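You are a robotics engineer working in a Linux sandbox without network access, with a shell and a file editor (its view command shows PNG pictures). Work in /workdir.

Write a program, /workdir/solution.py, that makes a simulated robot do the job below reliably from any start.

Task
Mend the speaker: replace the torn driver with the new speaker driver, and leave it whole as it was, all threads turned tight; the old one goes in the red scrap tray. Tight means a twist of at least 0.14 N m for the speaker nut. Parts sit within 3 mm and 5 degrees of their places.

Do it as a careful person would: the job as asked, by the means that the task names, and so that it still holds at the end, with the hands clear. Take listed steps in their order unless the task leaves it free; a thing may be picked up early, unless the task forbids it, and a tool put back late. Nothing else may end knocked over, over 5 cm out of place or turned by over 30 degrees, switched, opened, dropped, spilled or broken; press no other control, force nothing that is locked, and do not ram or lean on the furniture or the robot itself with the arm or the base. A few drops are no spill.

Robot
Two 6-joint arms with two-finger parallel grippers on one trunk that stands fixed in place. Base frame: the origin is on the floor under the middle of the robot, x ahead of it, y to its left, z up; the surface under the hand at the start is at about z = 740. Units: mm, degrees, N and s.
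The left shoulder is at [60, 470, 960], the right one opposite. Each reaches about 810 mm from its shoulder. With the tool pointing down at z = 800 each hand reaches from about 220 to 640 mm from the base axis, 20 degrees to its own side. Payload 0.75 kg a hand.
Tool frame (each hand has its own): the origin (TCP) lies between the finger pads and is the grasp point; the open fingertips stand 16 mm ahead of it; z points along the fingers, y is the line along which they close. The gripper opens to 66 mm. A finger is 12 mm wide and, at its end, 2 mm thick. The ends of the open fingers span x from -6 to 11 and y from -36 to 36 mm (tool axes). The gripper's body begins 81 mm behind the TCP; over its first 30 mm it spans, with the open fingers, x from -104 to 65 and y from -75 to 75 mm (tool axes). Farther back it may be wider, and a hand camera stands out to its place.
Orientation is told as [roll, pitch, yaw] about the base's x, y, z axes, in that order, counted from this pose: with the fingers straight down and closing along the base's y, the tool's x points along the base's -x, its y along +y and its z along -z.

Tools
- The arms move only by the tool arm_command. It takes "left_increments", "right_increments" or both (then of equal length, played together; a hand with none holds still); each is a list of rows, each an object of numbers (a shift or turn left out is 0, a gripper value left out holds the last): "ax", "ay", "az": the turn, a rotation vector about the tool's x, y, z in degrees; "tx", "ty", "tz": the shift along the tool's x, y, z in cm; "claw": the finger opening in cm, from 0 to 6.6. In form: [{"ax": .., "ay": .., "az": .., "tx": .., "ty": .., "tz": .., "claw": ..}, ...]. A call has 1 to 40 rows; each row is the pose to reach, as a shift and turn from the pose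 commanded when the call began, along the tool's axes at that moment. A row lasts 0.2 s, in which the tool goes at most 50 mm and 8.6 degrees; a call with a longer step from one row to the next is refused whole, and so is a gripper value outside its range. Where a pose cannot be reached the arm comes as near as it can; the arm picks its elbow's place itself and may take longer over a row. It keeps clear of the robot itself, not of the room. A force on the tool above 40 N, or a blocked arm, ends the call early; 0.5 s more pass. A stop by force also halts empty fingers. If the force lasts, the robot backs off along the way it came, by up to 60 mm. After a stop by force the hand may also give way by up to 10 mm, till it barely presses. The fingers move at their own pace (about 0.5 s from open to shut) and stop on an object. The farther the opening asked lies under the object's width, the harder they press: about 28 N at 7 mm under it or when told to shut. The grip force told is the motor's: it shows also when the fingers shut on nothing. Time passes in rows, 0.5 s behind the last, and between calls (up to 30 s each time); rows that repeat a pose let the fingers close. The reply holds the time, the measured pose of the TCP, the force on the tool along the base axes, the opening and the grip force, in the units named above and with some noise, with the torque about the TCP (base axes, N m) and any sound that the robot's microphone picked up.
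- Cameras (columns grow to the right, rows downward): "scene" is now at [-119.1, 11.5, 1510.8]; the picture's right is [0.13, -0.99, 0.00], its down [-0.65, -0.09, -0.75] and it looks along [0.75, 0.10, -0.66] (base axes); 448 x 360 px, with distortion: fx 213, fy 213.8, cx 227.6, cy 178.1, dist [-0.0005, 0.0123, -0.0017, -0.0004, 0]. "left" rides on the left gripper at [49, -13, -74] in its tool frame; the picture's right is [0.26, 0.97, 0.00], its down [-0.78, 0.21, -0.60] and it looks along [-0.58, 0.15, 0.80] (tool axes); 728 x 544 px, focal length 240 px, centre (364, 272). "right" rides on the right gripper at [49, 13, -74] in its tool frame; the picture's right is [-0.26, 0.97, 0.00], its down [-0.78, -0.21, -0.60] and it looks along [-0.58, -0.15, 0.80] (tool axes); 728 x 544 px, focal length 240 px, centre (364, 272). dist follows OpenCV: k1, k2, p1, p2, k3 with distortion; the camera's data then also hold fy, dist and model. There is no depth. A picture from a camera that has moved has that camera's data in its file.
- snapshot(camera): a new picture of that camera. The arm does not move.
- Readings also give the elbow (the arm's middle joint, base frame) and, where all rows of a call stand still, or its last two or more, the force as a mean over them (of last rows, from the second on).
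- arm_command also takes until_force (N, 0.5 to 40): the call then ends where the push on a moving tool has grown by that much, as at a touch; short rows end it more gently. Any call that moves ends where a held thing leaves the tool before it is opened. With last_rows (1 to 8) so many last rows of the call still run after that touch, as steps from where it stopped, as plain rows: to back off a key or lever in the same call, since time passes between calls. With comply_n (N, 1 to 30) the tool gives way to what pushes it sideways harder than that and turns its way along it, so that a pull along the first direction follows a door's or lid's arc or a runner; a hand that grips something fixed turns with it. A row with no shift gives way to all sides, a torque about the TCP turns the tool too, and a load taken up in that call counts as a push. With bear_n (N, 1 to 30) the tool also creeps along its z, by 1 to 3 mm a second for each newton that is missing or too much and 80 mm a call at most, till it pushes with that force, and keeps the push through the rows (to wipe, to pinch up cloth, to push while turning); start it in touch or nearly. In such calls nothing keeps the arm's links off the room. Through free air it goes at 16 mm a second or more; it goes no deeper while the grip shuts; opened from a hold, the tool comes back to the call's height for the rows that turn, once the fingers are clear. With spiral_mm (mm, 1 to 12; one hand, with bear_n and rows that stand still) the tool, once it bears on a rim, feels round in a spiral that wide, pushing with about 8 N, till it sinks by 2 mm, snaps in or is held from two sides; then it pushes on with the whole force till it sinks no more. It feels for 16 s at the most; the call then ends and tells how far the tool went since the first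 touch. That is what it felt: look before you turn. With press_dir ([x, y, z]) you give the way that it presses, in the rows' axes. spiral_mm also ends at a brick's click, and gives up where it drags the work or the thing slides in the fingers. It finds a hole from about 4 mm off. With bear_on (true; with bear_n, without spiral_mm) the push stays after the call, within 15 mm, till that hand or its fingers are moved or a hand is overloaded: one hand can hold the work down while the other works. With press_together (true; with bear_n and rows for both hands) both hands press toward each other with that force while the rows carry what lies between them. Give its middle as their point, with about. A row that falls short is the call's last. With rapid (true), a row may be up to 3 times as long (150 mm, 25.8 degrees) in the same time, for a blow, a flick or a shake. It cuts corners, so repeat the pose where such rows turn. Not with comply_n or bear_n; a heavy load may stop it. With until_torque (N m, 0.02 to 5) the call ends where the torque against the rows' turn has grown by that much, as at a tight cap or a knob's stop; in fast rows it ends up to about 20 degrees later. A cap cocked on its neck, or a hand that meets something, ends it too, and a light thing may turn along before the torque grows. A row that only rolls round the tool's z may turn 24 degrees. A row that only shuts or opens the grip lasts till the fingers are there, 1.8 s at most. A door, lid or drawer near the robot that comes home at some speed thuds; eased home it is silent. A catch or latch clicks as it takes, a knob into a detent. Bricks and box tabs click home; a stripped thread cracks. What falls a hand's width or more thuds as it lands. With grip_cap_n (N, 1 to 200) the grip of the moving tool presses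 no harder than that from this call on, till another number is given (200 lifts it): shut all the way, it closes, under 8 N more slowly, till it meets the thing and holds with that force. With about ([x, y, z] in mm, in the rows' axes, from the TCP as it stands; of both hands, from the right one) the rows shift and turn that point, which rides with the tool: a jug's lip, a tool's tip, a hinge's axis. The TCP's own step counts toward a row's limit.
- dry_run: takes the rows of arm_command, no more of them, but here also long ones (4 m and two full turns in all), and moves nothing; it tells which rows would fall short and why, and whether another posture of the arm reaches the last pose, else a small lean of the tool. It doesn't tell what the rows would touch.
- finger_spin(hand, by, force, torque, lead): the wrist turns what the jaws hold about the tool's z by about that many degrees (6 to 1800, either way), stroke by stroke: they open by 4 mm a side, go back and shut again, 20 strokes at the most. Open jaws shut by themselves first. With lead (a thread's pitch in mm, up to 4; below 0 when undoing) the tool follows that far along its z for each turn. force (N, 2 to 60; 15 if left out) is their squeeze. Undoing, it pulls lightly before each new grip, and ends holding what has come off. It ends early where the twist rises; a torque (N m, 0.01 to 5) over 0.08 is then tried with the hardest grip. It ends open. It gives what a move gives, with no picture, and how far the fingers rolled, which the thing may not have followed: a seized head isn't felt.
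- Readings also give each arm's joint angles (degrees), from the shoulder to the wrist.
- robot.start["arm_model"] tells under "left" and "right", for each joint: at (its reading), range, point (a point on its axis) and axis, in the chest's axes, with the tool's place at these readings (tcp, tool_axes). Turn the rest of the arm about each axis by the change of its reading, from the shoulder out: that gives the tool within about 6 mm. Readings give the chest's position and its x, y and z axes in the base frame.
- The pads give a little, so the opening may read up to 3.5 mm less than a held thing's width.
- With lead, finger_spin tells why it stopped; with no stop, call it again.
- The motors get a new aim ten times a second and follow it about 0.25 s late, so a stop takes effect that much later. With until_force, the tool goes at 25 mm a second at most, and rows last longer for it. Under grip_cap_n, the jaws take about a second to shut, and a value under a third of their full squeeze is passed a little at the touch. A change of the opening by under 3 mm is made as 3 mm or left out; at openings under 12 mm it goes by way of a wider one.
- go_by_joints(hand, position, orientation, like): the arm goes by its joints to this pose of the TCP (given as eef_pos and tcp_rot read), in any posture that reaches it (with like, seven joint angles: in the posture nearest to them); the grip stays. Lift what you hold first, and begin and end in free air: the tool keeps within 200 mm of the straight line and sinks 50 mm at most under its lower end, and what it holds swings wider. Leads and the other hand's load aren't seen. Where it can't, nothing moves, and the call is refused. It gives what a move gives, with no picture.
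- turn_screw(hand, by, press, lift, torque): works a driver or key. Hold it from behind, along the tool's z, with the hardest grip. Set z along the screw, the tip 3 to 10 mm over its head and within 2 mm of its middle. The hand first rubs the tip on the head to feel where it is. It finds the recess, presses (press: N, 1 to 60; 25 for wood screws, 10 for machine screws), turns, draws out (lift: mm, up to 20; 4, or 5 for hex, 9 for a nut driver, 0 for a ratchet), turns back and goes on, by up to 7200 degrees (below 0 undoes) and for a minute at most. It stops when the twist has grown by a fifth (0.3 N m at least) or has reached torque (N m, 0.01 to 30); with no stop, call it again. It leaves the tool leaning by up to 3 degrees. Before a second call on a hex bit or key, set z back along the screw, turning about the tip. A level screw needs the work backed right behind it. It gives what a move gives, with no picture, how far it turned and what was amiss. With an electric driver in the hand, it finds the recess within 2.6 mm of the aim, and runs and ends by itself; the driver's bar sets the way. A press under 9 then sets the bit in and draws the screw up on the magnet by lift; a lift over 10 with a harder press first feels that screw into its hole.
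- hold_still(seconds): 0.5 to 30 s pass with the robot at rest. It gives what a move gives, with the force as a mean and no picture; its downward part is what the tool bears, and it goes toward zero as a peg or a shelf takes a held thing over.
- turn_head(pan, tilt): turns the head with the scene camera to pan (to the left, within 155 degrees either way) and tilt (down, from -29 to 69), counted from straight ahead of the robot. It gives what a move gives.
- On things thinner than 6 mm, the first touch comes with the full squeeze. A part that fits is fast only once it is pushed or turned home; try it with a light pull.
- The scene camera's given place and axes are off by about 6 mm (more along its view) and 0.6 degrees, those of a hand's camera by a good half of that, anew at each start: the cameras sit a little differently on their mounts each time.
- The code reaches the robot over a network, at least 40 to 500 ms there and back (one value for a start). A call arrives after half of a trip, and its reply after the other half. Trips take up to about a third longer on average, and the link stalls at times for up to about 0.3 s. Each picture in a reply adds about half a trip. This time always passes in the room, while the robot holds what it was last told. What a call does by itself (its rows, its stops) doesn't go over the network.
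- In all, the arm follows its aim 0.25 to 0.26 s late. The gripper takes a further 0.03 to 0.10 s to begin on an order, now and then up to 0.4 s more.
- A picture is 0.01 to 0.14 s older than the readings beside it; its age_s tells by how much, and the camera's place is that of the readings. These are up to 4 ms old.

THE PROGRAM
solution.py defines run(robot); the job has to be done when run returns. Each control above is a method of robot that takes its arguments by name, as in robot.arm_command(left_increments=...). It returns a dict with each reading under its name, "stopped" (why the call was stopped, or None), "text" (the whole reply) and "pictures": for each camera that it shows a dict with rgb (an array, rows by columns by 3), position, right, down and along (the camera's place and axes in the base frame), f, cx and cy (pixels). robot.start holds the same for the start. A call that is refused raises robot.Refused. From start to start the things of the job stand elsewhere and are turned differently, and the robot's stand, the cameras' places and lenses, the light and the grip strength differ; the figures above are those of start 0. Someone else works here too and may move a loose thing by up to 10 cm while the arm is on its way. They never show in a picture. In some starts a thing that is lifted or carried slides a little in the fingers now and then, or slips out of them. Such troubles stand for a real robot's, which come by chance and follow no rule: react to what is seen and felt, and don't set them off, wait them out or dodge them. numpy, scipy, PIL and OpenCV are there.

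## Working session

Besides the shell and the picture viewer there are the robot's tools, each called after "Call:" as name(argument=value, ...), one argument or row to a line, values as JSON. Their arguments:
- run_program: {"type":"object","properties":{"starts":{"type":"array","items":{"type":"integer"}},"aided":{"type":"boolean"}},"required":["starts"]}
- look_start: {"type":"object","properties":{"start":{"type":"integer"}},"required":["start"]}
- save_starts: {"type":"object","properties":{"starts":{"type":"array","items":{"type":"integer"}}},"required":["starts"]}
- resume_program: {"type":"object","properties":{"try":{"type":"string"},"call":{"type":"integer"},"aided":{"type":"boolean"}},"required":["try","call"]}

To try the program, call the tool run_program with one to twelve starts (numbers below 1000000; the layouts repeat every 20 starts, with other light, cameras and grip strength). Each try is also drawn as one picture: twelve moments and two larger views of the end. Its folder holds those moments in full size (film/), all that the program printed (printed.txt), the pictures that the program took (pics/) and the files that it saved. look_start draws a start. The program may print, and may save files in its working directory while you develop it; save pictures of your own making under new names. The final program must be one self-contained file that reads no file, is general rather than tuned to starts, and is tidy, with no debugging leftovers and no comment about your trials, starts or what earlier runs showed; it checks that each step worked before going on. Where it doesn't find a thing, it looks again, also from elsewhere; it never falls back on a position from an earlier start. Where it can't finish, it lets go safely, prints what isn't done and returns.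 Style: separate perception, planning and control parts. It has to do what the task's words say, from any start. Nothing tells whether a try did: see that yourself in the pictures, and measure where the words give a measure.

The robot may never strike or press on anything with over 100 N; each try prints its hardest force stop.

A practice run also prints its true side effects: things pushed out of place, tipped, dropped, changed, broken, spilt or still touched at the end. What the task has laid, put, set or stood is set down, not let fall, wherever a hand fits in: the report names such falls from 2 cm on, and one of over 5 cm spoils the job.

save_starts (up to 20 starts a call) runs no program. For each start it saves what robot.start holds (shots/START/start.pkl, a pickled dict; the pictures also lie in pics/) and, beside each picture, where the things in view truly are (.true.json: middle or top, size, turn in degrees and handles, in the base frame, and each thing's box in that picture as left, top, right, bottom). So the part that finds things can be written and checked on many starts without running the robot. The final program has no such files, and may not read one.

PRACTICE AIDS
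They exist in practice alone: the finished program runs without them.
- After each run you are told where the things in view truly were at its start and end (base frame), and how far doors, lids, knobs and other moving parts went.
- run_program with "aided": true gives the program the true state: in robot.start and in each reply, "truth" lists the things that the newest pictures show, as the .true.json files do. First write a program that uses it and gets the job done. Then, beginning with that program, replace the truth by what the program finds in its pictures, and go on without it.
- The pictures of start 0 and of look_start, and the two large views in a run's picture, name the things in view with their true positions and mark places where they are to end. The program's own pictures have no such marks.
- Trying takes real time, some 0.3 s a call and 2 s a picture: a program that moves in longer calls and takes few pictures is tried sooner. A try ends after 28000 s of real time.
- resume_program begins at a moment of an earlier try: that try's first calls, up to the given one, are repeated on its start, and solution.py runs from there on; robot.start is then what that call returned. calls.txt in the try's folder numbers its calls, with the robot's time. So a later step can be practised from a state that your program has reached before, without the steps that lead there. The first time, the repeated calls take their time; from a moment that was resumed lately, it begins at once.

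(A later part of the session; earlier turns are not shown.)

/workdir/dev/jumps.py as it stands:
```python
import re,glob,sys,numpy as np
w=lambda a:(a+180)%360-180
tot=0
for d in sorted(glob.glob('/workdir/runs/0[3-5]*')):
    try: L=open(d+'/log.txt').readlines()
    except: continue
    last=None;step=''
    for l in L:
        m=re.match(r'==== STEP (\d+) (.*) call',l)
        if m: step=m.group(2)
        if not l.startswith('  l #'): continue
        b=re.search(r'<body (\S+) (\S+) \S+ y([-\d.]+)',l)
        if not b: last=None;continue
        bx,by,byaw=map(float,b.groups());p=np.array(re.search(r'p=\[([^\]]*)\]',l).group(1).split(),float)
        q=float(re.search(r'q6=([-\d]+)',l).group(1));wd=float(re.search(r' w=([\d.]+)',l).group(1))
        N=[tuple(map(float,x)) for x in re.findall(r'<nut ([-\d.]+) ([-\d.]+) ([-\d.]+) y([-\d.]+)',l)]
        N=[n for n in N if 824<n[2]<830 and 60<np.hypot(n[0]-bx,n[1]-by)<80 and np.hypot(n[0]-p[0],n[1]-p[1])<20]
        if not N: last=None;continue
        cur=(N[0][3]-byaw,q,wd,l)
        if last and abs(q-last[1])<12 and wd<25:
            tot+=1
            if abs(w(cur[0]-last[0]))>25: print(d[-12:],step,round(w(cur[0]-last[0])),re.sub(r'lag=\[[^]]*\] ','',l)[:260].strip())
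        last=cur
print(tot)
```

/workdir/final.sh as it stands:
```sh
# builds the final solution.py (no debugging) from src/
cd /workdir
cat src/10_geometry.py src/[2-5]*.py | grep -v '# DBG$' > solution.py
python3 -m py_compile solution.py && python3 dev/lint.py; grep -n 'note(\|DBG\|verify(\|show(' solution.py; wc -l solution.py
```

Call:
run_program(
  starts=[218,219,220,221,222,223,224,225,226,227,228,229],
  aided=true,
)

```text
start 218: the program ran to its end; ended at 1779 s after 642 calls; force stops 0; side effects: none; picture: runs/052_start218/film.png
truly, at the start (base frame, mm): speaker body middle [402.0, 194.0, 789.0], turned -43.0 degrees; speaker driver middle [459.0, -58.0, 763.0], turned -66.0 degrees; speaker grille middle [402.0, 194.0, 817.0], turned -43.0 degrees; red scrap tray top [427.0, -270.0, 744.0], turned -81.0 degrees; scrap tray middle [427.0, -270.0, 750.0], turned -81.0 degrees; work board middle [478.0, 143.0, 745.0], turned -84.0 degrees; speaker leaflet middle [651.0, 160.0, 883.0], turned -84.0 degrees
truly, at the end (base frame, mm): speaker body middle [404.0, 192.0, 789.0], turned -43.0 degrees; speaker grille middle [404.0, 192.0, 817.0], turned -43.0 degrees; torn driver middle [430.0, -270.0, 757.0], turned -139.0 degrees; red scrap tray top [429.0, -269.0, 744.0], turned -81.0 degrees; scrap tray middle [429.0, -269.0, 750.0], turned -81.0 degrees; work board middle [479.0, 143.0, 745.0], turned -84.0 degrees
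While bringing the speaker within reach of both hands, the new driver was not where it had been.
A nut is turned tight with 0.23 N m.
A nut is turned tight with 0.25 N m.
The speaker is mended and the torn driver lies in the scrap tray.

start 219: the program ran to its end; ended at 1737 s after 588 calls; force stops 0; side effects: none; picture: runs/052_start219/film.png
truly, at the start (base frame, mm): speaker body middle [390.0, 91.0, 789.0], turned -59.0 degrees; speaker driver middle [522.0, -113.0, 763.0], turned -22.0 degrees; speaker grille middle [390.0, 91.0, 817.0], turned -59.0 degrees; red scrap tray top [530.0, -321.0, 744.0], turned -54.0 degrees; work board middle [522.0, 88.0, 745.0], turned -92.0 degrees; scrap tray middle [530.0, -321.0, 750.0], turned -54.0 degrees; speaker leaflet middle [695.0, 82.0, 883.0], turned -92.0 degrees
truly, at the end (base frame, mm): speaker body middle [388.0, 84.0, 789.0], turned -60.0 degrees; speaker grille middle [388.0, 84.0, 817.0], turned -60.0 degrees; torn driver middle [529.0, -321.0, 757.0], turned -174.0 degrees; red scrap tray top [532.0, -320.0, 744.0], turned -54.0 degrees; scrap tray middle [532.0, -320.0, 750.0], turned -54.0 degrees
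A nut is turned tight with 0.24 N m.
A nut is turned tight with 0.25 N m.
The speaker is mended and the torn driver lies in the scrap tray.

start 220: the program ran to its end; ended at 1948 s after 629 calls; force stops 0; side effects: none; picture: runs/052_start220/film.png
truly, at the start (base frame, mm): speaker body middle [518.0, 199.0, 789.0], turned -121.0 degrees; speaker driver middle [446.0, -20.0, 763.0], turned 27.0 degrees; speaker grille middle [518.0, 199.0, 817.0], turned -121.0 degrees; red scrap tray top [558.0, -215.0, 744.0], turned -94.0 degrees; work board middle [541.0, 185.0, 745.0], turned -94.0 degrees; speaker leaflet middle [714.0, 173.0, 883.0], turned -94.0 degrees; scrap tray middle [558.0, -215.0, 750.0], turned -94.0 degrees
truly, at the end (base frame, mm): speaker body middle [518.0, 199.0, 789.0], turned -120.0 degrees; speaker grille middle [518.0, 199.0, 817.0], turned -120.0 degrees; torn driver middle [559.0, -213.0, 757.0], turned -153.0 degrees; red scrap tray top [560.0, -214.0, 744.0], turned -94.0 degrees; scrap tray middle [560.0, -214.0, 750.0], turned -94.0 degrees; work board middle [542.0, 185.0, 745.0], turned -94.0 degrees
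A nut is turned tight with 0.25 N m.
A nut is turned tight with 0.24 N m.
The speaker is mended and the torn driver lies in the scrap tray.

start 221: the program ran to its end; ended at 1653 s after 595 calls; force stops 0; side effects: none; picture: runs/052_start221/film.png
truly, at the start (base frame, mm): speaker body middle [492.0, 384.0, 789.0], turned -72.0 degrees; speaker driver middle [509.0, 171.0, 763.0], turned 33.0 degrees; speaker grille middle [492.0, 384.0, 817.0], turned -72.0 degrees; red scrap tray top [565.0, -197.0, 744.0], turned -117.0 degrees; work board middle [543.0, 226.0, 745.0], turned -91.0 degrees; scrap tray middle [565.0, -197.0, 750.0], turned -117.0 degrees
truly, at the end (base frame, mm): speaker body middle [489.0, 390.0, 789.0], turned -72.0 degrees; speaker grille middle [489.0, 390.0, 817.0], turned -72.0 degrees; torn driver middle [566.0, -195.0, 757.0], turned -147.0 degrees; red scrap tray top [566.0, -196.0, 744.0], turned -117.0 degrees; work board middle [543.0, 226.0, 745.0], turned -91.0 degrees; scrap tray middle [566.0, -196.0, 750.0], turned -117.0 degrees
A nut is turned tight with 0.21 N m.
A nut is turned tight with 0.23 N m.
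The speaker is mended and the torn driver lies in the scrap tray.

start 222: the program ran to its end; ended at 1669 s after 559 calls; force stops 0; side effects: none; picture: runs/052_start222/film.png
truly, at the start (base frame, mm): speaker body middle [437.0, 280.0, 789.0], turned -131.0 degrees; speaker driver middle [553.0, 124.0, 763.0], turned -155.0 degrees; speaker grille middle [437.0, 280.0, 817.0], turned -131.0 degrees; red scrap tray top [547.0, -194.0, 744.0], turned -71.0 degrees; scrap tray middle [547.0, -194.0, 750.0], turned -71.0 degrees; work board middle [551.0, 243.0, 745.0], turned -93.0 degrees
truly, at the end (base frame, mm): speaker body middle [443.0, 284.0, 789.0], turned -127.0 degrees; speaker grille middle [443.0, 284.0, 817.0], turned -127.0 degrees; torn driver middle [550.0, -194.0, 757.0], turned -157.0 degrees; red scrap tray top [547.0, -194.0, 744.0], turned -71.0 degrees; work board middle [551.0, 242.0, 745.0], turned -93.0 degrees; scrap tray middle [547.0, -194.0, 750.0], turned -71.0 degrees
A nut is turned tight with 0.23 N m.
A nut is turned tight with 0.24 N m.
The speaker is mended and the torn driver lies in the scrap tray.

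start 223: the program ran to its end; ended at 1913 s after 664 calls; force stops 0; side effects: none; picture: runs/052_start223/film.png
truly, at the start (base frame, mm): speaker body middle [476.0, 279.0, 789.0], turned -107.0 degrees; speaker driver middle [308.0, 161.0, 763.0], turned -125.0 degrees; speaker grille middle [476.0, 279.0, 817.0], turned -107.0 degrees; red scrap tray top [390.0, -284.0, 744.0], turned -111.0 degrees; work board middle [463.0, 148.0, 745.0], turned -92.0 degrees; speaker leaflet middle [637.0, 141.0, 883.0], turned -92.0 degrees; scrap tray middle [390.0, -284.0, 750.0], turned -111.0 degrees
truly, at the end (base frame, mm): speaker body middle [484.0, 283.0, 789.0], turned -105.0 degrees; speaker grille middle [484.0, 283.0, 817.0], turned -105.0 degrees; torn driver middle [394.0, -284.0, 757.0], turned -141.0 degrees; red scrap tray top [391.0, -283.0, 744.0], turned -111.0 degrees; scrap tray middle [391.0, -283.0, 750.0], turned -111.0 degrees; work board middle [464.0, 148.0, 745.0], turned -92.0 degrees
While putting the torn driver in the scrap tray, the fingers did not get the torn driver.
While fitting the new driver, the new driver slipped out of the fingers.
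While fitting the new driver, the new driver slipped out of the fingers.
A nut is turned tight with 0.25 N m.
A nut is turned tight with 0.23 N m.
While pressing the grille on, the grille slipped out of the fingers.
The speaker is mended and the torn driver lies in the scrap tray.

start 224: the program ran to its end; ended at 1577 s after 587 calls; force stops 1, the hardest at 42 N; side effects: none; picture: runs/052_start224/film.png
truly, at the start (base frame, mm): speaker body middle [422.0, 102.0, 789.0], turned -120.0 degrees; speaker driver middle [393.0, -66.0, 763.0], turned -46.0 degrees; speaker grille middle [422.0, 102.0, 817.0], turned -120.0 degrees; red scrap tray top [398.0, -292.0, 744.0], turned -86.0 degrees; work board middle [452.0, 130.0, 745.0], turned -91.0 degrees; speaker leaflet middle [626.0, 128.0, 883.0], turned -91.0 degrees; scrap tray middle [398.0, -292.0, 750.0], turned -86.0 degrees
truly, at the end (base frame, mm): speaker body middle [419.0, 96.0, 789.0], turned -121.0 degrees; speaker grille middle [419.0, 96.0, 817.0], turned -121.0 degrees; torn driver middle [400.0, -293.0, 757.0], turned -146.0 degrees; red scrap tray top [399.0, -291.0, 744.0], turned -86.0 degrees; scrap tray middle [399.0, -291.0, 750.0], turned -86.0 degrees; work board middle [453.0, 130.0, 745.0], turned -91.0 degrees
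A nut is turned tight with 0.23 N m.
A nut is turned tight with 0.24 N m.
The speaker is mended and the torn driver lies in the scrap tray.

start 225: the program ran to its end; ended at 1781 s after 585 calls; force stops 0; side effects: none; picture: runs/052_start225/film.png
truly, at the start (base frame, mm): speaker body middle [462.0, 209.0, 789.0], turned -113.0 degrees; speaker driver middle [336.0, 98.0, 763.0], turned 37.0 degrees; speaker grille middle [462.0, 209.0, 817.0], turned -113.0 degrees; red scrap tray top [451.0, -304.0, 744.0], turned -117.0 degrees; work board middle [479.0, 125.0, 745.0], turned -89.0 degrees; speaker leaflet middle [652.0, 128.0, 883.0], turned -89.0 degrees; scrap tray middle [451.0, -304.0, 750.0], turned -117.0 degrees
truly, at the end (base frame, mm): speaker body middle [463.0, 208.0, 789.0], turned -112.0 degrees; speaker grille middle [463.0, 208.0, 817.0], turned -112.0 degrees; torn driver middle [452.0, -305.0, 757.0], turned -146.0 degrees; red scrap tray top [453.0, -303.0, 744.0], turned -117.0 degrees; scrap tray middle [453.0, -303.0, 750.0], turned -117.0 degrees; work board middle [479.0, 125.0, 745.0], turned -89.0 degrees
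A nut is turned tight with 0.22 N m.
A nut is turned tight with 0.23 N m.
The speaker is mended and the torn driver lies in the scrap tray.

start 226: the program ran to its end; ended at 1648 s after 579 calls; force stops 0; side effects: none; picture: runs/052_start226/film.png
truly, at the start (base frame, mm): speaker body middle [428.0, 383.0, 789.0], turned -137.0 degrees; speaker driver middle [392.0, 137.0, 763.0], turned 125.0 degrees; speaker grille middle [428.0, 383.0, 817.0], turned -137.0 degrees; red scrap tray top [444.0, -163.0, 744.0], turned -95.0 degrees; scrap tray middle [444.0, -163.0, 750.0], turned -95.0 degrees; work board middle [448.0, 240.0, 745.0], turned -91.0 degrees; speaker leaflet middle [621.0, 236.0, 883.0], turned -91.0 degrees
truly, at the end (base frame, mm): speaker body middle [429.0, 387.0, 789.0], turned -134.0 degrees; speaker grille middle [429.0, 387.0, 817.0], turned -134.0 degrees; torn driver middle [447.0, -164.0, 757.0], turned -156.0 degrees; red scrap tray top [445.0, -162.0, 744.0], turned -95.0 degrees; work board middle [448.0, 240.0, 745.0], turned -91.0 degrees; speaker leaflet middle [622.0, 236.0, 883.0], turned -91.0 degrees; scrap tray middle [445.0, -162.0, 750.0], turned -95.0 degrees
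While bringing the speaker within reach of both hands, the new driver does not keep its place.
While bringing the speaker within reach of both hands, the new driver slipped out of the fingers.
A nut is turned tight with 0.22 N m.
A nut is turned tight with 0.24 N m.
The speaker is mended and the torn driver lies in the scrap tray.

start 227: the program ran to its end; ended at 1931 s after 626 calls; force stops 0; side effects: none; picture: runs/052_start227/film.png
truly, at the start (base frame, mm): speaker body middle [521.0, -102.0, 789.0], turned -87.0 degrees; speaker driver middle [445.0, 188.0, 763.0], turned 90.0 degrees; speaker grille middle [521.0, -102.0, 817.0], turned -87.0 degrees; red scrap tray top [450.0, -361.0, 744.0], turned -98.0 degrees; scrap tray middle [450.0, -361.0, 750.0], turned -98.0 degrees; work board middle [527.0, 99.0, 745.0], turned -89.0 degrees; speaker leaflet middle [701.0, 103.0, 883.0], turned -89.0 degrees
truly, at the end (base frame, mm): speaker body middle [520.0, -95.0, 789.0], turned -87.0 degrees; speaker grille middle [520.0, -95.0, 817.0], turned -87.0 degrees; torn driver middle [453.0, -361.0, 757.0], turned -157.0 degrees; red scrap tray top [451.0, -361.0, 744.0], turned -98.0 degrees; scrap tray middle [451.0, -361.0, 750.0], turned -98.0 degrees
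While screwing the first nut tight, a nut did not grow tight.
A nut is turned tight with 0.23 N m.
A nut is turned tight with 0.22 N m.
The speaker is mended and the torn driver lies in the scrap tray.

start 228: the program ran to its end; ended at 1550 s after 562 calls; force stops 0; side effects: none; picture: runs/052_start228/film.png
truly, at the start (base frame, mm): speaker body middle [456.0, 229.0, 789.0], turned -72.0 degrees; speaker driver middle [430.0, 22.0, 763.0], turned -41.0 degrees; speaker grille middle [456.0, 229.0, 817.0], turned -72.0 degrees; red scrap tray top [427.0, -215.0, 744.0], turned -76.0 degrees; scrap tray middle [427.0, -215.0, 750.0], turned -76.0 degrees; work board middle [454.0, 206.0, 745.0], turned -88.0 degrees; speaker leaflet middle [627.0, 211.0, 883.0], turned -88.0 degrees
truly, at the end (base frame, mm): speaker body middle [458.0, 229.0, 789.0], turned -73.0 degrees; speaker grille middle [458.0, 229.0, 817.0], turned -73.0 degrees; torn driver middle [429.0, -209.0, 757.0], turned -135.0 degrees; red scrap tray top [429.0, -214.0, 744.0], turned -76.0 degrees; scrap tray middle [429.0, -214.0, 750.0], turned -76.0 degrees; work board middle [454.0, 206.0, 745.0], turned -88.0 degrees; speaker leaflet middle [628.0, 211.0, 883.0], turned -88.0 degrees
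A nut is turned tight with 0.23 N m.
A nut is turned tight with 0.24 N m.
The speaker is mended and the torn driver lies in the scrap tray.

start 229: the program ran to its end; ended at 1641 s after 581 calls; force stops 0; side effects: none; picture: runs/052_start229/film.png
truly, at the start (base frame, mm): speaker body middle [308.0, -23.0, 789.0], turned -100.0 degrees; speaker driver middle [451.0, 195.0, 763.0], turned 68.0 degrees; speaker grille middle [308.0, -23.0, 817.0], turned -100.0 degrees; red scrap tray top [404.0, -289.0, 744.0], turned -74.0 degrees; scrap tray middle [404.0, -289.0, 750.0], turned -74.0 degrees; work board middle [468.0, 144.0, 745.0], turned -90.0 degrees; speaker leaflet middle [641.0, 144.0, 883.0], turned -90.0 degrees
truly, at the end (base frame, mm): speaker body middle [319.0, -29.0, 789.0], turned -102.0 degrees; speaker grille middle [319.0, -29.0, 817.0], turned -102.0 degrees; torn driver middle [406.0, -289.0, 757.0], turned -159.0 degrees; red scrap tray top [404.0, -288.0, 744.0], turned -74.0 degrees; scrap tray middle [404.0, -288.0, 750.0], turned -74.0 degrees; work board middle [468.0, 144.0, 745.0], turned -90.0 degrees
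While fitting the clamp plate, the clamp plate has slid to the fingertips.
A nut is turned tight with 0.23 N m.
A nut is turned tight with 0.25 N m.
The speaker is mended and the torn driver lies in the scrap tray.
```

```bash
cd /workdir; python3 dev/wr3.py 052; python3 dev/jumps.py | tail -4 | cut -c1-200; grep -n "stopped" runs/052_start224/log.txt | grep -v "torque grew" | cut -c1-420; grep "==== STEP" runs/052_start224/log.txt | head -5
```

```text
start218 B 831.0 -69:0.17 -68:0.22 -67:0.00 -67:0.25    | A 831.0 -41:0.23 -35:0.22
start219 B 831.0 -79:0.24 -77:0.25    | A 831.0 -33:0.23 -28:0.24
start220 B 831.0 -66:0.21 -63:0.24    | A 831.0 -44:0.23 -39:0.25
start221 B 831.0 -70:0.22 -69:0.23    | A 831.0 -103:-0.02 -32:0.21 -31:0.19
start222 B 831.0 -70:0.22 -68:0.24    | A 831.0 -44:0.22 -28:0.23
start223 B 831.0 -76:0.22 -71:0.23    | A 831.0 -20:0.25 -18:0.21
start224 B 831.0 -19:0.23 -19:0.24    | A 831.0 -42:0.23 -37:0.23
start225 B 831.0 -84:0.22 -81:0.23    | A 831.0 -26:0.22 -2:0.20
start226 B 831.0 -72:0.24 -68:0.21    | A 831.0 -41:0.22 -32:0.23
start227 B 831.0 -74:0.21 -73:0.22    | A 831.0 -41:0.23 -34:0.22
start228 B 831.0 -68:0.23 -68:0.24    | A 831.0 -43:0.23 -37:0.23
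start229 B 831.0 -65:0.25 -62:0.25    | A 831.0 -59:0.22 -45:0.23
051_start216 screwing the second nut on 164 l #544 t=1600.6 n=6 p=[313.3 161.8 840.2] q6=76 F=[-0.1  0.6  0.6] T=[-0.18 -0.03  0.11] w=20.7 g=33.3   <body 329.0 93.0 789.0 y-79.0 t0> <clamp 329.0 93.0
052_start221 screwing the first nut tight 165 l #422 t=1277.3 n=6 p=[331.4  20.  838. ] q6=-13 F=[ 2.1 -1.3  3.1] T=[0.08 0.17 0.04] w=20.8 g=33.5   <body 327.0 95.0 789.0 y-87.0 t0> <clamp 327.0 96.0
052_start224 screwing the second nut tight -59 l #482 t=1373.0 n=6 p=[342.  172.4 839.7] q6=116 F=[ 0.4 -1.   4.4] T=[0.01 0.02 0.3 ] w=20.5 g=32.6   <body 329.0 108.0 789.0 y-90.0 t0> <clamp 329.0 10
7907
334:  l #233 t=633.5 n=2 p=[348.1 290.2 767.8] q6=119 lag=[0. 0. 0. 0. 0. 0.] F=[-2.8  0.9  0.8] T=[0.03 0.03 0.13] w=60.3 g=0.0  stopped in row 1 (left hand): the force on the tool passed its limit at 42 N (the readings are from after the stop) <body 347.0 101.0 789.0 y-86.0 t0> <clamp 335.0 298.0 754.0 y-90.0 t0>
==== STEP 0 finding the speaker and the new driver call 0 real 2 cpu 1
==== STEP 1 bringing the speaker within reach of both hands call 8 real 84 cpu 12
==== STEP 2 taking the grille off call 44 real 188 cpu 18
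==== STEP 3 bringing the new driver within reach call 87 real 339 cpu 27
==== STEP 4 loosening the first nut call 87 real 339 cpu 27
```

```bash
cd /workdir; sh final.sh; awk 'length>120' solution.py | wc -l; sed -n 1,60p solution.py; grep -n -i "open(\|pickle\|truth\|trial\|start [0-9]\|earlier run\|debug" solution.py
```

```text
2746 solution.py
0
"""Mend the speaker: open it, swap the torn driver for the new one and close it again.

Units are mm, degrees, N and s; places are in the robot's base frame.
"""
import re
from itertools import product

import cv2
import numpy as np
from scipy.ndimage import distance_transform_edt
from scipy.optimize import least_squares
from scipy.spatial import ConvexHull
from scipy.spatial.transform import Rotation

# =============================================================================
# Geometry
# =============================================================================

UP = np.array([0.0, 0.0, 1.0])
TOOL_DOWN = np.diag([-1.0, 1.0, -1.0])


class Trouble(Exception):
    """A step did not work."""


class Slipped(Trouble):
    """A thing has left the fingers at this place."""

    def __init__(self, thing, place):
        super().__init__(f"the {thing.name} slipped out of the fingers")
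        self.thing, self.place = thing, place


class Lost(Trouble):
    """A thing was not found; it was last known to be at this place, if at any."""

    def __init__(self, thing, place):
        super().__init__(f"the {thing.name} was not found")
        self.thing, self.place = thing, place


class Strayed(Trouble):
    """A thing does not show where it was thought to be."""

    def __init__(self, thing):
        super().__init__(f"the {thing.name} was not where it had been")
        self.thing = thing


class Hemmed(Trouble):
    """No hand can take a thing from where it is to where it belongs."""

    def __init__(self, thing):
        super().__init__(f"the {thing.name} is out of reach")
        self.thing = thing


def unit(v):
    v = np.asarray(v, float)
```

```bash
cd /workdir; f=runs/052_start221/log.txt; awk '/==== STEP 14/,/==== STEP 15/' $f | grep "^  l #\|WRING" | sed -E 's/lag=\[[^]]*\] //; s/t=[0-9.]+ //; s/<clamp ([0-9.]+) ([0-9.]+) /<c /' | awk '/#41[0-9] |#42[0-9] |#43[0-9] |#44[0-9] |#45[0-9] |WRING/' | cut -c1-250; echo; f=runs/052_start224/log.txt; awk '/==== STEP 15/,/==== STEP 16/' $f | grep "^  l #\|WRING" | sed -E 's/lag=\[[^]]*\] //; s/t=[0-9.]+ //; s/<clamp ([0-9.]+) ([0-9.]+) /<c /' | awk '/#47[6-9] |#48[0-9] |#49[0-9] |WRING/' | cut -c1-250
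```

```text
  l #410 n=2 p=[333.9  27.  839.3] q6=134 F=[ 1.5 -0.5  0.5] T=[-0.02 -0.01  0.  ] w=20.4 g=33.2   <body 329.0 95.0 789.0 y-86.0 t0> <c 816.0 y-86.0 t0> <nut 323.0 165.0 826.0 y13.0 t0> <nut 334.0 25.0 828.0 y-27.0 t0>
  l #411 n=16 p=[331.9  24.5 838.7] q6=-135 F=[ 0.1 -3.   4.1] T=[0.04 0.16 0.11] w=20.4 g=32.6 {'rapid': True, 'until_torque': 0.12}  <body 330.0 95.0 789.0 y-85.0 t0> <c 816.0 y-85.0 t0> <nut 323.0 164.0 826.0 y13.0 t0> <nut 336.0 25.0 827.0 y62.0 
  l #412 n=4 p=[331.7  25.8 845.3] q6=-135 F=[ 0.3 -0.6 -2.6] T=[-0.12 -0.01  0.01] w=44.4 g=0.1   <body 330.0 95.0 789.0 y-85.0 t0> <c 816.0 y-85.0 t0> <nut 323.0 164.0 826.0 y13.0 t0> <nut 336.0 25.0 827.0 y62.0 t0>
  l #413 n=28 p=[336.1  26.5 839.2] q6=134 F=[ 2.  -2.4 -0.6] T=[ 0.05  0.11 -0.03] w=44.4 g=0.0 {'rapid': True}  <body 330.0 95.0 789.0 y-85.0 t0> <c 816.0 y-85.0 t0> <nut 323.0 164.0 826.0 y13.0 t0> <nut 336.0 25.0 827.0 y62.0 t0>
  l #414 n=2 p=[336.   26.5 839.2] q6=134 F=[ 1.2 -1.9  0.1] T=[-0.02 -0.01 -0.02] w=20.4 g=32.7   <body 330.0 95.0 789.0 y-85.0 t0> <c 816.0 y-85.0 t0> <nut 323.0 164.0 826.0 y13.0 t0> <nut 336.0 25.0 827.0 y63.0 t0>
  l #415 n=16 p=[332.2  24.3 838.5] q6=-135 F=[ 0.8 -4.   3. ] T=[0.09 0.07 0.08] w=20.4 g=33.0 {'rapid': True, 'until_torque': 0.12}  <body 330.0 95.0 789.0 y-85.0 t0> <c 815.0 y-85.0 t0> <nut 323.0 164.0 826.0 y13.0 t0> <nut 336.0 25.0 826.0 y152.0
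  l #416 n=4 p=[332.3  24.7 845.9] q6=-135 F=[ 1.4 -2.3 -2.8] T=[-0.06 -0.02 -0.03] w=44.4 g=0.0   <body 330.0 95.0 789.0 y-85.0 t0> <c 816.0 y-85.0 t0> <nut 323.0 164.0 826.0 y13.0 t0> <nut 336.0 25.0 826.0 y152.0 t0>
  l #417 n=28 p=[335.6  26.3 842.1] q6=135 F=[-1.2  4.2 -0.1] T=[-0.05 -0.04 -0.03] w=44.4 g=0.0 {'rapid': True}  <body 330.0 95.0 789.0 y-85.0 t0> <c 816.0 y-85.0 t0> <nut 323.0 164.0 826.0 y13.0 t0> <nut 336.0 25.0 826.0 y152.0 t0>
  l #418 n=16 p=[335.   27.4 838.4] q6=135 F=[ 0.3 -0.3 -1. ] T=[0.04 0.06 0.02] w=44.4 g=0.0 {'rapid': True}  <body 330.0 95.0 789.0 y-85.0 t0> <c 816.0 y-85.0 t0> <nut 323.0 164.0 826.0 y13.0 t0> <nut 336.0 25.0 826.0 y152.0 t0>
  l #419 n=2 p=[335.4  27.3 838.6] q6=135 F=[-1.5  2.7  0. ] T=[-0.11  0.06 -0.02] w=20.4 g=33.2   <body 329.0 95.0 790.0 y-85.0 t0> <c 816.0 y-85.0 t0> <nut 323.0 164.0 826.0 y13.0 t0> <nut 336.0 25.0 826.0 y152.0 t0>
  l #420 n=32 p=[331.8  20.2 838. ] q6=-6 F=[-0.8  1.8  0.1] T=[-0.04 -0.17 -0.19] w=20.4 g=32.8 {'until_torque': 0.09} stopped in row 25 (left hand): the torque grew by the amount asked <body 327.0 95.0 789.0 y-87.0 t0> <c 815.0 y-87.0 t0> <nut 323.
  l #421 n=6 p=[331.5  20.2 838. ] q6=-9 F=[ 2.6 -4.8  5.5] T=[0.07 0.13 0.23] w=20.4 g=32.6   <body 327.0 95.0 789.0 y-87.0 t0> <c 815.0 y-87.0 t0> <nut 323.0 165.0 826.0 y12.0 t0> <nut 331.0 25.0 826.0 y8.0 t0>
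  l #422 n=6 p=[331.4  20.  838. ] q6=-13 F=[ 2.1 -1.3  3.1] T=[0.08 0.17 0.04] w=20.8 g=33.5   <body 327.0 95.0 789.0 y-87.0 t0> <c 816.0 y-87.0 t0> <nut 323.0 165.0 826.0 y18.0 t0> <nut 331.0 25.0 826.0 y173.0 t0>
  l #423 n=6 p=[331.   20.  838.1] q6=-16 F=[-1.5  0.   1.3] T=[-0.24  0.06  0.08] w=20.7 g=33.2   <body 327.0 95.0 789.0 y-87.0 t0> <c 816.0 y-87.0 t0> <nut 323.0 165.0 826.0 y18.0 t0> <nut 331.0 25.0 826.0 y169.0 t0>
  l #424 n=6 p=[330.9  19.9 838. ] q6=-20 F=[-0.6  0.9  0.5] T=[-0.19 -0.01  0.07] w=20.7 g=33.2   <body 327.0 95.0 789.0 y-87.0 t0> <c 815.0 y-87.0 t0> <nut 323.0 165.0 826.0 y18.0 t0> <nut 331.0 25.0 826.0 y166.0 t0>
  l #425 n=6 p=[330.6  19.8 838. ] q6=-24 F=[ 2.9 -4.8  5.4] T=[0.16 0.09 0.1 ] w=20.7 g=33.2   <body 327.0 95.0 789.0 y-87.0 t0> <c 815.0 y-87.0 t0> <nut 323.0 165.0 826.0 y18.0 t0> <nut 331.0 25.0 826.0 y162.0 t0>
  l #426 n=6 p=[330.6  19.7 837.9] q6=-28 F=[ 2.7 -4.3  3.8] T=[0.13 0.   0.08] w=20.7 g=33.2   <body 327.0 95.0 789.0 y-87.0 t0> <c 815.0 y-87.0 t0> <nut 323.0 165.0 826.0 y18.0 t0> <nut 331.0 25.0 826.0 y158.0 t0>
  l #427 n=6 p=[330.3  19.7 837.9] q6=-31 F=[ 2.5 -3.9  6.1] T=[0.15 0.08 0.13] w=20.7 g=32.7   <body 327.0 95.0 789.0 y-87.0 t0> <c 815.0 y-87.0 t0> <nut 323.0 165.0 826.0 y18.0 t0> <nut 331.0 25.0 826.0 y155.0 t0>
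  l #428 n=6 p=[329.9  19.9 838. ] q6=-35 F=[ 2.1 -4.3  6.1] T=[0.16 0.04 0.14] w=20.7 g=32.6   <body 327.0 95.0 789.0 y-87.0 t0> <c 815.0 y-87.0 t0> <nut 323.0 165.0 826.0 y18.0 t0> <nut 331.0 25.0 826.0 y151.0 t0>
  l #429 n=6 p=[329.7  19.9 837.9] q6=-39 F=[ 2.2 -4.1  5.2] T=[0.13 0.07 0.11] w=20.7 g=32.9   <body 327.0 95.0 789.0 y-87.0 t0> <c 815.0 y-87.0 t0> <nut 323.0 165.0 826.0 y18.0 t0> <nut 331.0 25.0 826.0 y147.0 t0>
  l #430 n=6 p=[329.4  20.  837.9] q6=-43 F=[ 1.6 -4.3  5.4] T=[0.1  0.01 0.08] w=20.7 g=33.1   <body 327.0 95.0 789.0 y-87.0 t0> <c 815.0 y-87.0 t0> <nut 323.0 165.0 826.0 y18.0 t0> <nut 331.0 25.0 826.0 y143.0 t0>
  l #431 n=6 p=[329.   19.8 837.8] q6=-47 F=[ 2.8 -4.4  3. ] T=[ 0.08 -0.06  0.09] w=20.7 g=32.7   <body 327.0 95.0 789.0 y-87.0 t0> <c 815.0 y-87.0 t0> <nut 323.0 165.0 826.0 y18.0 t0> <nut 331.0 25.0 826.0 y139.0 t0>
  l #432 n=6 p=[328.8  19.9 837.8] q6=-51 F=[ 1.4 -5.2  3.8] T=[ 0.07 -0.06  0.09] w=20.7 g=32.8   <body 327.0 95.0 789.0 y-87.0 t0> <c 815.0 y-87.0 t0> <nut 323.0 165.0 826.0 y18.0 t0> <nut 331.0 25.0 826.0 y135.0 t0>
  l #433 n=6 p=[328.5  20.  837.8] q6=-55 F=[ 1.3 -4.4  4.1] T=[ 0.07 -0.03  0.09] w=20.7 g=32.9   <body 327.0 95.0 789.0 y-87.0 t0> <c 815.0 y-87.0 t0> <nut 323.0 165.0 826.0 y18.0 t0> <nut 331.0 25.0 826.0 y131.0 t0>
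  l #434 n=6 p=[328.4  20.3 837.7] q6=-58 F=[ 2.4 -4.9  4.4] T=[0.08 0.21 0.11] w=20.7 g=32.6   <body 327.0 95.0 789.0 y-87.0 t0> <c 815.0 y-87.0 t0> <nut 323.0 165.0 826.0 y18.0 t0> <nut 331.0 25.0 826.0 y128.0 t0>
  l #435 n=6 p=[328.1  20.4 837.7] q6=-62 F=[ 2.6 -5.1  3.6] T=[0.09 0.02 0.07] w=20.7 g=32.7   <body 327.0 95.0 789.0 y-87.0 t0> <c 815.0 y-87.0 t0> <nut 323.0 165.0 826.0 y18.0 t0> <nut 331.0 25.0 826.0 y124.0 t0>
  l #436 n=6 p=[328.   20.6 837.7] q6=-66 F=[ 3.3 -4.3  6.4] T=[0.11 0.04 0.08] w=20.7 g=33.0   <body 327.0 95.0 789.0 y-87.0 t0> <c 815.0 y-87.0 t0> <nut 323.0 165.0 826.0 y18.0 t0> <nut 331.0 25.0 826.0 y120.0 t0>
  l #437 n=6 p=[327.8  20.8 837.9] q6=-70 F=[ 2.8 -4.1  4.5] T=[ 0.04 -0.04  0.08] w=20.7 g=32.6   <body 327.0 95.0 789.0 y-87.0 t0> <c 815.0 y-87.0 t0> <nut 323.0 165.0 826.0 y18.0 t0> <nut 331.0 25.0 826.0 y116.0 t0>
  l #438 n=6 p=[327.6  21.  837.9] q6=-74 F=[ 2.8 -3.7  4. ] T=[ 0.05 -0.04  0.1 ] w=20.7 g=32.9   <body 327.0 95.0 789.0 y-87.0 t0> <c 815.0 y-87.0 t0> <nut 323.0 165.0 826.0 y18.0 t0> <nut 331.0 25.0 826.0 y112.0 t0>
  l #439 n=6 p=[327.4  21.2 837.9] q6=-78 F=[ 2.3 -4.1  4.2] T=[ 0.   -0.06  0.09] w=20.7 g=33.8   <body 327.0 95.0 789.0 y-87.0 t0> <c 815.0 y-87.0 t0> <nut 323.0 165.0 826.0 y18.0 t0> <nut 331.0 25.0 826.0 y108.0 t0>
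  l #440 n=6 p=[327.   21.4 837.8] q6=-82 F=[ 1.5 -4.8  3.6] T=[ 0.03 -0.09  0.09] w=20.7 g=33.4   <body 327.0 95.0 789.0 y-87.0 t0> <c 815.0 y-87.0 t0> <nut 323.0 165.0 826.0 y18.0 t0> <nut 332.0 25.0 826.0 y105.0 t0>
  l #441 n=6 p=[326.8  21.6 837.8] q6=-86 F=[ 2.1 -4.4  3.6] T=[ 0.04 -0.04  0.06] w=20.7 g=33.6   <body 327.0 95.0 789.0 y-87.0 t0> <c 815.0 y-87.0 t0> <nut 323.0 165.0 826.0 y18.0 t0> <nut 332.0 25.0 826.0 y101.0 t0>
  l #442 n=6 p=[326.7  21.8 837.7] q6=-89 F=[ 2.7 -4.5  3.7] T=[-0.03 -0.05  0.1 ] w=20.7 g=33.1   <body 327.0 95.0 789.0 y-87.0 t0> <c 815.0 y-87.0 t0> <nut 323.0 165.0 826.0 y18.0 t0> <nut 332.0 25.0 826.0 y97.0 t0>
  l #443 n=6 p=[326.7  21.7 837.8] q6=-93 F=[ 2.2 -3.8  3.9] T=[-0.02 -0.09  0.11] w=20.7 g=33.3   <body 327.0 95.0 789.0 y-87.0 t0> <c 815.0 y-87.0 t0> <nut 323.0 165.0 826.0 y18.0 t0> <nut 332.0 25.0 826.0 y93.0 t0>
  l #444 n=6 p=[326.6  21.9 837.8] q6=-97 F=[ 2.8 -3.9  4.6] T=[-0.01 -0.03  0.1 ] w=20.7 g=32.8   <body 327.0 95.0 789.0 y-87.0 t0> <c 815.0 y-87.0 t0> <nut 323.0 165.0 826.0 y18.0 t0> <nut 332.0 25.0 826.0 y89.0 t0>
  l #445 n=6 p=[326.4  22.2 837.8] q6=-101 F=[-1.5  0.2  3.2] T=[-0.12 -0.07  0.14] w=20.7 g=33.5   <body 327.0 95.0 789.0 y-87.0 t0> <c 815.0 y-87.0 t0> <nut 323.0 165.0 826.0 y18.0 t0> <nut 332.0 25.0 826.0 y85.0 t0>
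  l #446 n=6 p=[326.5  22.5 837.8] q6=-105 F=[-0.4 -0.3  2.3] T=[-0.14 -0.09  0.13] w=20.7 g=32.4   <body 327.0 95.0 789.0 y-87.0 t0> <c 815.0 y-87.0 t0> <nut 323.0 165.0 826.0 y18.0 t0> <nut 332.0 25.0 826.0 y81.0 t0>
  l #447 n=6 p=[326.4  22.8 837.8] q6=-109 F=[ 2.  -3.8  3.4] T=[-0.02 -0.06  0.08] w=20.7 g=33.0   <body 327.0 95.0 789.0 y-87.0 t0> <c 815.0 y-87.0 t0> <nut 323.0 165.0 826.0 y18.0 t0> <nut 332.0 25.0 826.0 y78.0 t0>
  l #448 n=6 p=[326.4  23.  837.8] q6=-113 F=[ 0.  -0.3  1.3] T=[-0.16 -0.06  0.09] w=20.7 g=33.2   <body 327.0 95.0 789.0 y-87.0 t0> <c 815.0 y-87.0 t0> <nut 323.0 165.0 826.0 y18.0 t0> <nut 332.0 25.0 826.0 y74.0 t0>
  l #449 n=6 p=[326.3  23.4 837.6] q6=-117 F=[ 2.5 -3.   4.2] T=[-0.02 -0.03  0.07] w=20.7 g=33.6   <body 327.0 95.0 789.0 y-87.0 t0> <c 815.0 y-87.0 t0> <nut 323.0 165.0 826.0 y18.0 t0> <nut 332.0 25.0 826.0 y70.0 t0>
  l #450 n=6 p=[326.3  23.7 837.6] q6=-121 F=[ 2.3 -3.8  4.9] T=[0.17 0.04 0.03] w=20.7 g=33.2   <body 327.0 95.0 789.0 y-87.0 t0> <c 815.0 y-87.0 t0> <nut 323.0 165.0 826.0 y18.0 t0> <nut 332.0 25.0 826.0 y66.0 t0>
  l #451 n=6 p=[326.3  23.9 837.6] q6=-125 F=[ 2.9 -5.4  5.3] T=[0.08 0.05 0.09] w=20.7 g=32.8   <body 327.0 95.0 789.0 y-87.0 t0> <c 815.0 y-87.0 t0> <nut 323.0 165.0 826.0 y18.0 t0> <nut 332.0 25.0 826.0 y62.0 t0>
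  l #452 n=6 p=[326.3  24.  837.6] q6=-128 F=[ 1.8 -4.   3.2] T=[ 0.01 -0.02  0.1 ] w=20.7 g=32.5   <body 327.0 95.0 789.0 y-87.0 t0> <c 815.0 y-87.0 t0> <nut 323.0 165.0 826.0 y18.0 t0> <nut 332.0 25.0 826.0 y58.0 t0>
  l #453 n=6 p=[326.4  24.3 837.5] q6=-132 F=[ 2.7 -4.2  3.9] T=[-0.02  0.02  0.09] w=20.7 g=32.4   <body 327.0 95.0 789.0 y-87.0 t0> <c 815.0 y-87.0 t0> <nut 323.0 165.0 826.0 y18.0 t0> <nut 332.0 25.0 826.0 y55.0 t0>
  l #454 n=6 p=[326.4  24.5 837.5] q6=-136 F=[ 3.  -4.4  4.5] T=[-0.01 -0.01  0.06] w=20.7 g=33.2   <body 327.0 95.0 789.0 y-87.0 t0> <c 815.0 y-87.0 t0> <nut 323.0 165.0 826.0 y18.0 t0> <nut 332.0 25.0 826.0 y51.0 t0>
  l #455 n=6 p=[326.7  25.  837.4] q6=-140 F=[ 3.  -3.9  3.7] T=[0.1  0.03 0.11] w=20.7 g=33.5   <body 327.0 95.0 789.0 y-87.0 t0> <c 815.0 y-87.0 t0> <nut 323.0 165.0 826.0 y18.0 t0> <nut 332.0 25.0 826.0 y47.0 t0>
  l #456 n=6 p=[326.8  25.2 837.4] q6=-144 F=[ 3.1 -4.2  3.7] T=[0.15 0.03 0.07] w=20.7 g=33.1   <body 327.0 95.0 789.0 y-87.0 t0> <c 815.0 y-87.0 t0> <nut 323.0 165.0 826.0 y18.0 t0> <nut 332.0 25.0 826.0 y43.0 t0>
  l #457 n=6 p=[326.9  25.5 837.4] q6=-148 F=[ 2.3 -5.1  2.9] T=[0.08 0.06 0.06] w=20.7 g=32.9   <body 327.0 95.0 789.0 y-87.0 t0> <c 815.0 y-87.0 t0> <nut 323.0 164.0 826.0 y18.0 t0> <nut 332.0 25.0 826.0 y39.0 t0>
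  l #458 n=6 p=[326.9  25.6 837.5] q6=-152 F=[ 2.9 -4.4  5.3] T=[0.12 0.04 0.03] w=20.7 g=32.5   <body 327.0 95.0 789.0 y-87.0 t0> <c 815.0 y-87.0 t0> <nut 323.0 164.0 826.0 y18.0 t0> <nut 332.0 25.0 826.0 y35.0 t0>
  l #459 n=6 p=[327.1  25.8 837.5] q6=-156 F=[ 3.4 -4.4  3.4] T=[0.14 0.03 0.07] w=20.7 g=32.6   <body 327.0 95.0 789.0 y-87.0 t0> <c 815.0 y-87.0 t0> <nut 323.0 164.0 826.0 y18.0 t0> <nut 332.0 25.0 826.0 y31.0 t0>
WRING 0.097 [ 0.14 -0.05 -0.02 -0.03  0.01 -0.01  0.04  0.05  0.02 -0.01 -0.01 -0.01 -0.01  0.02 -0.03 -0.01 -0.02  0.   -0.01 -0.01 -0.04  0.    0.01  0.    0.04  0.03 -0.02 -0.01 -0.03 -0.06 -0.01  0.   -0.01 -0.04  0.01 -0.02
WRING 0.097 [0.14 0.07 0.19 0.13 0.17 0.14 0.14 0.2  0.2  0.17 0.18 0.2  0.26] 0.21
WRING 0.097 [ 0.16  0.15  0.23  0.19  0.12  0.15  0.05  0.05 -0.01  0.05  0.12  0.27] 0.188

  l #476 n=20 p=[340.2 171.3 840. ] q6=135 F=[-0.2  1.1 -0.7] T=[-0.01 -0.05  0.03] w=44.5 g=0.0 {'rapid': True}  <body 330.0 106.0 789.0 y-91.0 t0> <c 815.0 y-91.0 t0> <nut 331.0 176.0 826.0 y12.0 t0>
  l #477 n=2 p=[340.8 171.4 840. ] q6=135 F=[ 1.7 -0.5  0.1] T=[0.06 0.01 0.02] w=20.3 g=32.5   <body 329.0 107.0 790.0 y-91.0 t1> <c 816.0 y-91.0 t1> <nut 329.0 177.0 826.0 y12.0 t1>
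  l #478 n=32 p=[341.1 171.8 839.8] q6=129 F=[-0.3 -0.4  2.4] T=[-0.07 -0.02 -0.24] w=20.3 g=32.9 {'until_torque': 0.09} stopped in row 3 (left hand): the torque grew by the amount asked <body 328.0 107.0 789.0 y-91.0 t0> <c 815.0 y-91.0 t0> <nut 329
  l #479 n=6 p=[341.3 171.9 839.9] q6=125 F=[ 0.1 -0.4  4.8] T=[-0.02  0.05  0.23] w=20.3 g=32.8   <body 328.0 107.0 789.0 y-91.0 t0> <c 815.0 y-91.0 t0> <nut 329.0 177.0 826.0 y5.0 t0>
  l #480 n=6 p=[341.7 172.1 839.9] q6=122 F=[-1.1  0.1  7.2] T=[0.03 0.06 0.3 ] w=20.3 g=32.3   <body 328.0 107.0 789.0 y-91.0 t0> <c 815.0 y-91.0 t0> <nut 329.0 177.0 826.0 y3.0 t0>
  l #481 n=6 p=[342.  172.2 840. ] q6=119 F=[-2.1  2.3  5.6] T=[-0.19  0.    0.16] w=20.3 g=33.3   <body 328.0 107.0 789.0 y-91.0 t0> <c 815.0 y-91.0 t0> <nut 329.0 177.0 826.0 y0.0 t0>
  l #482 n=6 p=[342.  172.4 839.7] q6=116 F=[ 0.4 -1.   4.4] T=[0.01 0.02 0.3 ] w=20.5 g=32.6   <body 329.0 108.0 789.0 y-90.0 t0> <c 815.0 y-90.0 t0> <nut 329.0 178.0 826.0 y-58.0 t0>
  l #483 n=6 p=[342.3 172.5 839.6] q6=113 F=[-0.8  0.4  1.6] T=[-0.09 -0.11  0.32] w=20.7 g=32.6   <body 329.0 108.0 789.0 y-90.0 t0> <c 815.0 y-90.0 t0> <nut 329.0 178.0 826.0 y-58.0 t0>
  l #484 n=6 p=[342.4 172.5 839.4] q6=110 F=[-0.2 -0.5  3.4] T=[-0.15 -0.08  0.3 ] w=20.9 g=32.9   <body 329.0 108.0 789.0 y-90.0 t0> <c 815.0 y-90.0 t0> <nut 329.0 178.0 826.0 y-58.0 t0>
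WRING 0.081 [0.14 0.21 0.08 0.22 0.25 0.22] 0.229
  l #485 n=4 p=[341.6 174.3 846.3] q6=111 F=[ 0.6  0.5 -3.2] T=[-0.04  0.   -0.07] w=43.7 g=0.0   <body 329.0 108.0 789.0 y-90.0 t0> <c 815.0 y-90.0 t0> <nut 329.0 178.0 826.0 y-58.0 t0>
  l #486 n=17 p=[341.4 172.8 838.1] q6=136 F=[ 2.2 -1.1 -0.7] T=[ 0.02  0.02 -0.03] w=43.7 g=0.0 {'rapid': True}  <body 329.0 108.0 789.0 y-90.0 t0> <c 815.0 y-90.0 t0> <nut 329.0 178.0 826.0 y-58.0 t0>
  l #487 n=2 p=[341.3 172.6 838. ] q6=136 F=[ 1.1 -0.7  0.5] T=[ 0.09 -0.04 -0.01] w=20.9 g=33.1   <body 329.0 108.0 790.0 y-90.0 t0> <c 816.0 y-90.0 t0> <nut 330.0 178.0 826.0 y-58.0 t0>
  l #488 n=32 p=[341.3 173.  838. ] q6=133 F=[ 0.8 -1.3  2.1] T=[ 0.06  0.08 -0.29] w=20.9 g=33.1 {'until_torque': 0.09} stopped in row 3 (left hand): the torque grew by the amount asked <body 329.0 108.0 789.0 y-90.0 t0> <c 815.0 y-90.0 t0> <nut 330
  l #489 n=6 p=[341.4 173.7 838.1] q6=130 F=[-0.5  1.3  2.5] T=[-0.05 -0.04  0.16] w=20.5 g=33.4   <body 329.0 108.0 789.0 y-90.0 t0> <c 815.0 y-90.0 t0> <nut 330.0 178.0 826.0 y-58.0 t0>
  l #490 n=6 p=[341.9 174.5 838.2] q6=126 F=[ 1.6 -2.2  2.6] T=[0.04 0.1  0.13] w=20.5 g=33.4   <body 329.0 108.0 789.0 y-90.0 t0> <c 815.0 y-90.0 t0> <nut 330.0 178.0 826.0 y-58.0 t0>
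  l #491 n=6 p=[342.3 174.7 838.2] q6=123 F=[ 2.  -1.   2.9] T=[-0.06 -0.07  0.18] w=20.3 g=32.6   <body 329.0 108.0 789.0 y-90.0 t0> <c 815.0 y-90.0 t0> <nut 330.0 178.0 826.0 y-58.0 t0>
  l #492 n=6 p=[342.6 174.9 838. ] q6=119 F=[-1.1  0.3  0.7] T=[-0.17 -0.04  0.29] w=20.3 g=33.0   <body 329.0 108.0 789.0 y-90.0 t0> <c 815.0 y-90.0 t0> <nut 330.0 178.0 826.0 y-58.0 t0>
  l #493 n=6 p=[342.8 174.8 838. ] q6=117 F=[-0.4  0.  -0.5] T=[-0.18 -0.07  0.38] w=20.5 g=33.0   <body 329.0 108.0 789.0 y-90.0 t0> <c 815.0 y-90.0 t0> <nut 330.0 178.0 826.0 y-58.0 t0>
  l #494 n=6 p=[343.2 175.  838.1] q6=114 F=[-0.2  0.4  0.1] T=[-0.15 -0.03  0.28] w=20.5 g=32.5   <body 329.0 108.0 789.0 y-90.0 t0> <c 815.0 y-90.0 t0> <nut 330.0 178.0 826.0 y-58.0 t0>
WRING 0.081 [0.08 0.04 0.1  0.21 0.3  0.2 ] 0.238
  l #495 n=2 p=[343.5 175.6 838.1] q6=115 F=[-0.2  0.7  0.7] T=[-0.07  0.   -0.04] w=37.6 g=0.0   <body 329.0 108.0 789.0 y-90.0 t0> <c 815.0 y-90.0 t0> <nut 330.0 178.0 826.0 y-58.0 t0>
  l #496 n=4 p=[341.4 176.3 860.7] q6=115 F=[ 0.5 -0.8 -2.1] T=[ 0.02 -0.05  0.  ] w=37.6 g=0.2   <body 329.0 108.0 789.0 y-90.0 t0> <c 815.0 y-90.0 t0> <nut 330.0 178.0 826.0 y-58.0 t0>
  l #497 n=23 p=[340.2 104.5 899.3] q6=0 F=[-3.7  5.1 -0.2] T=[-0.04 -0.06  0.01] w=65.5 g=0.0   <body 329.0 108.0 789.0 y-90.0 t0> <c 815.0 y-90.0 t0> <nut 330.0 178.0 826.0 y-58.0 t0>
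```

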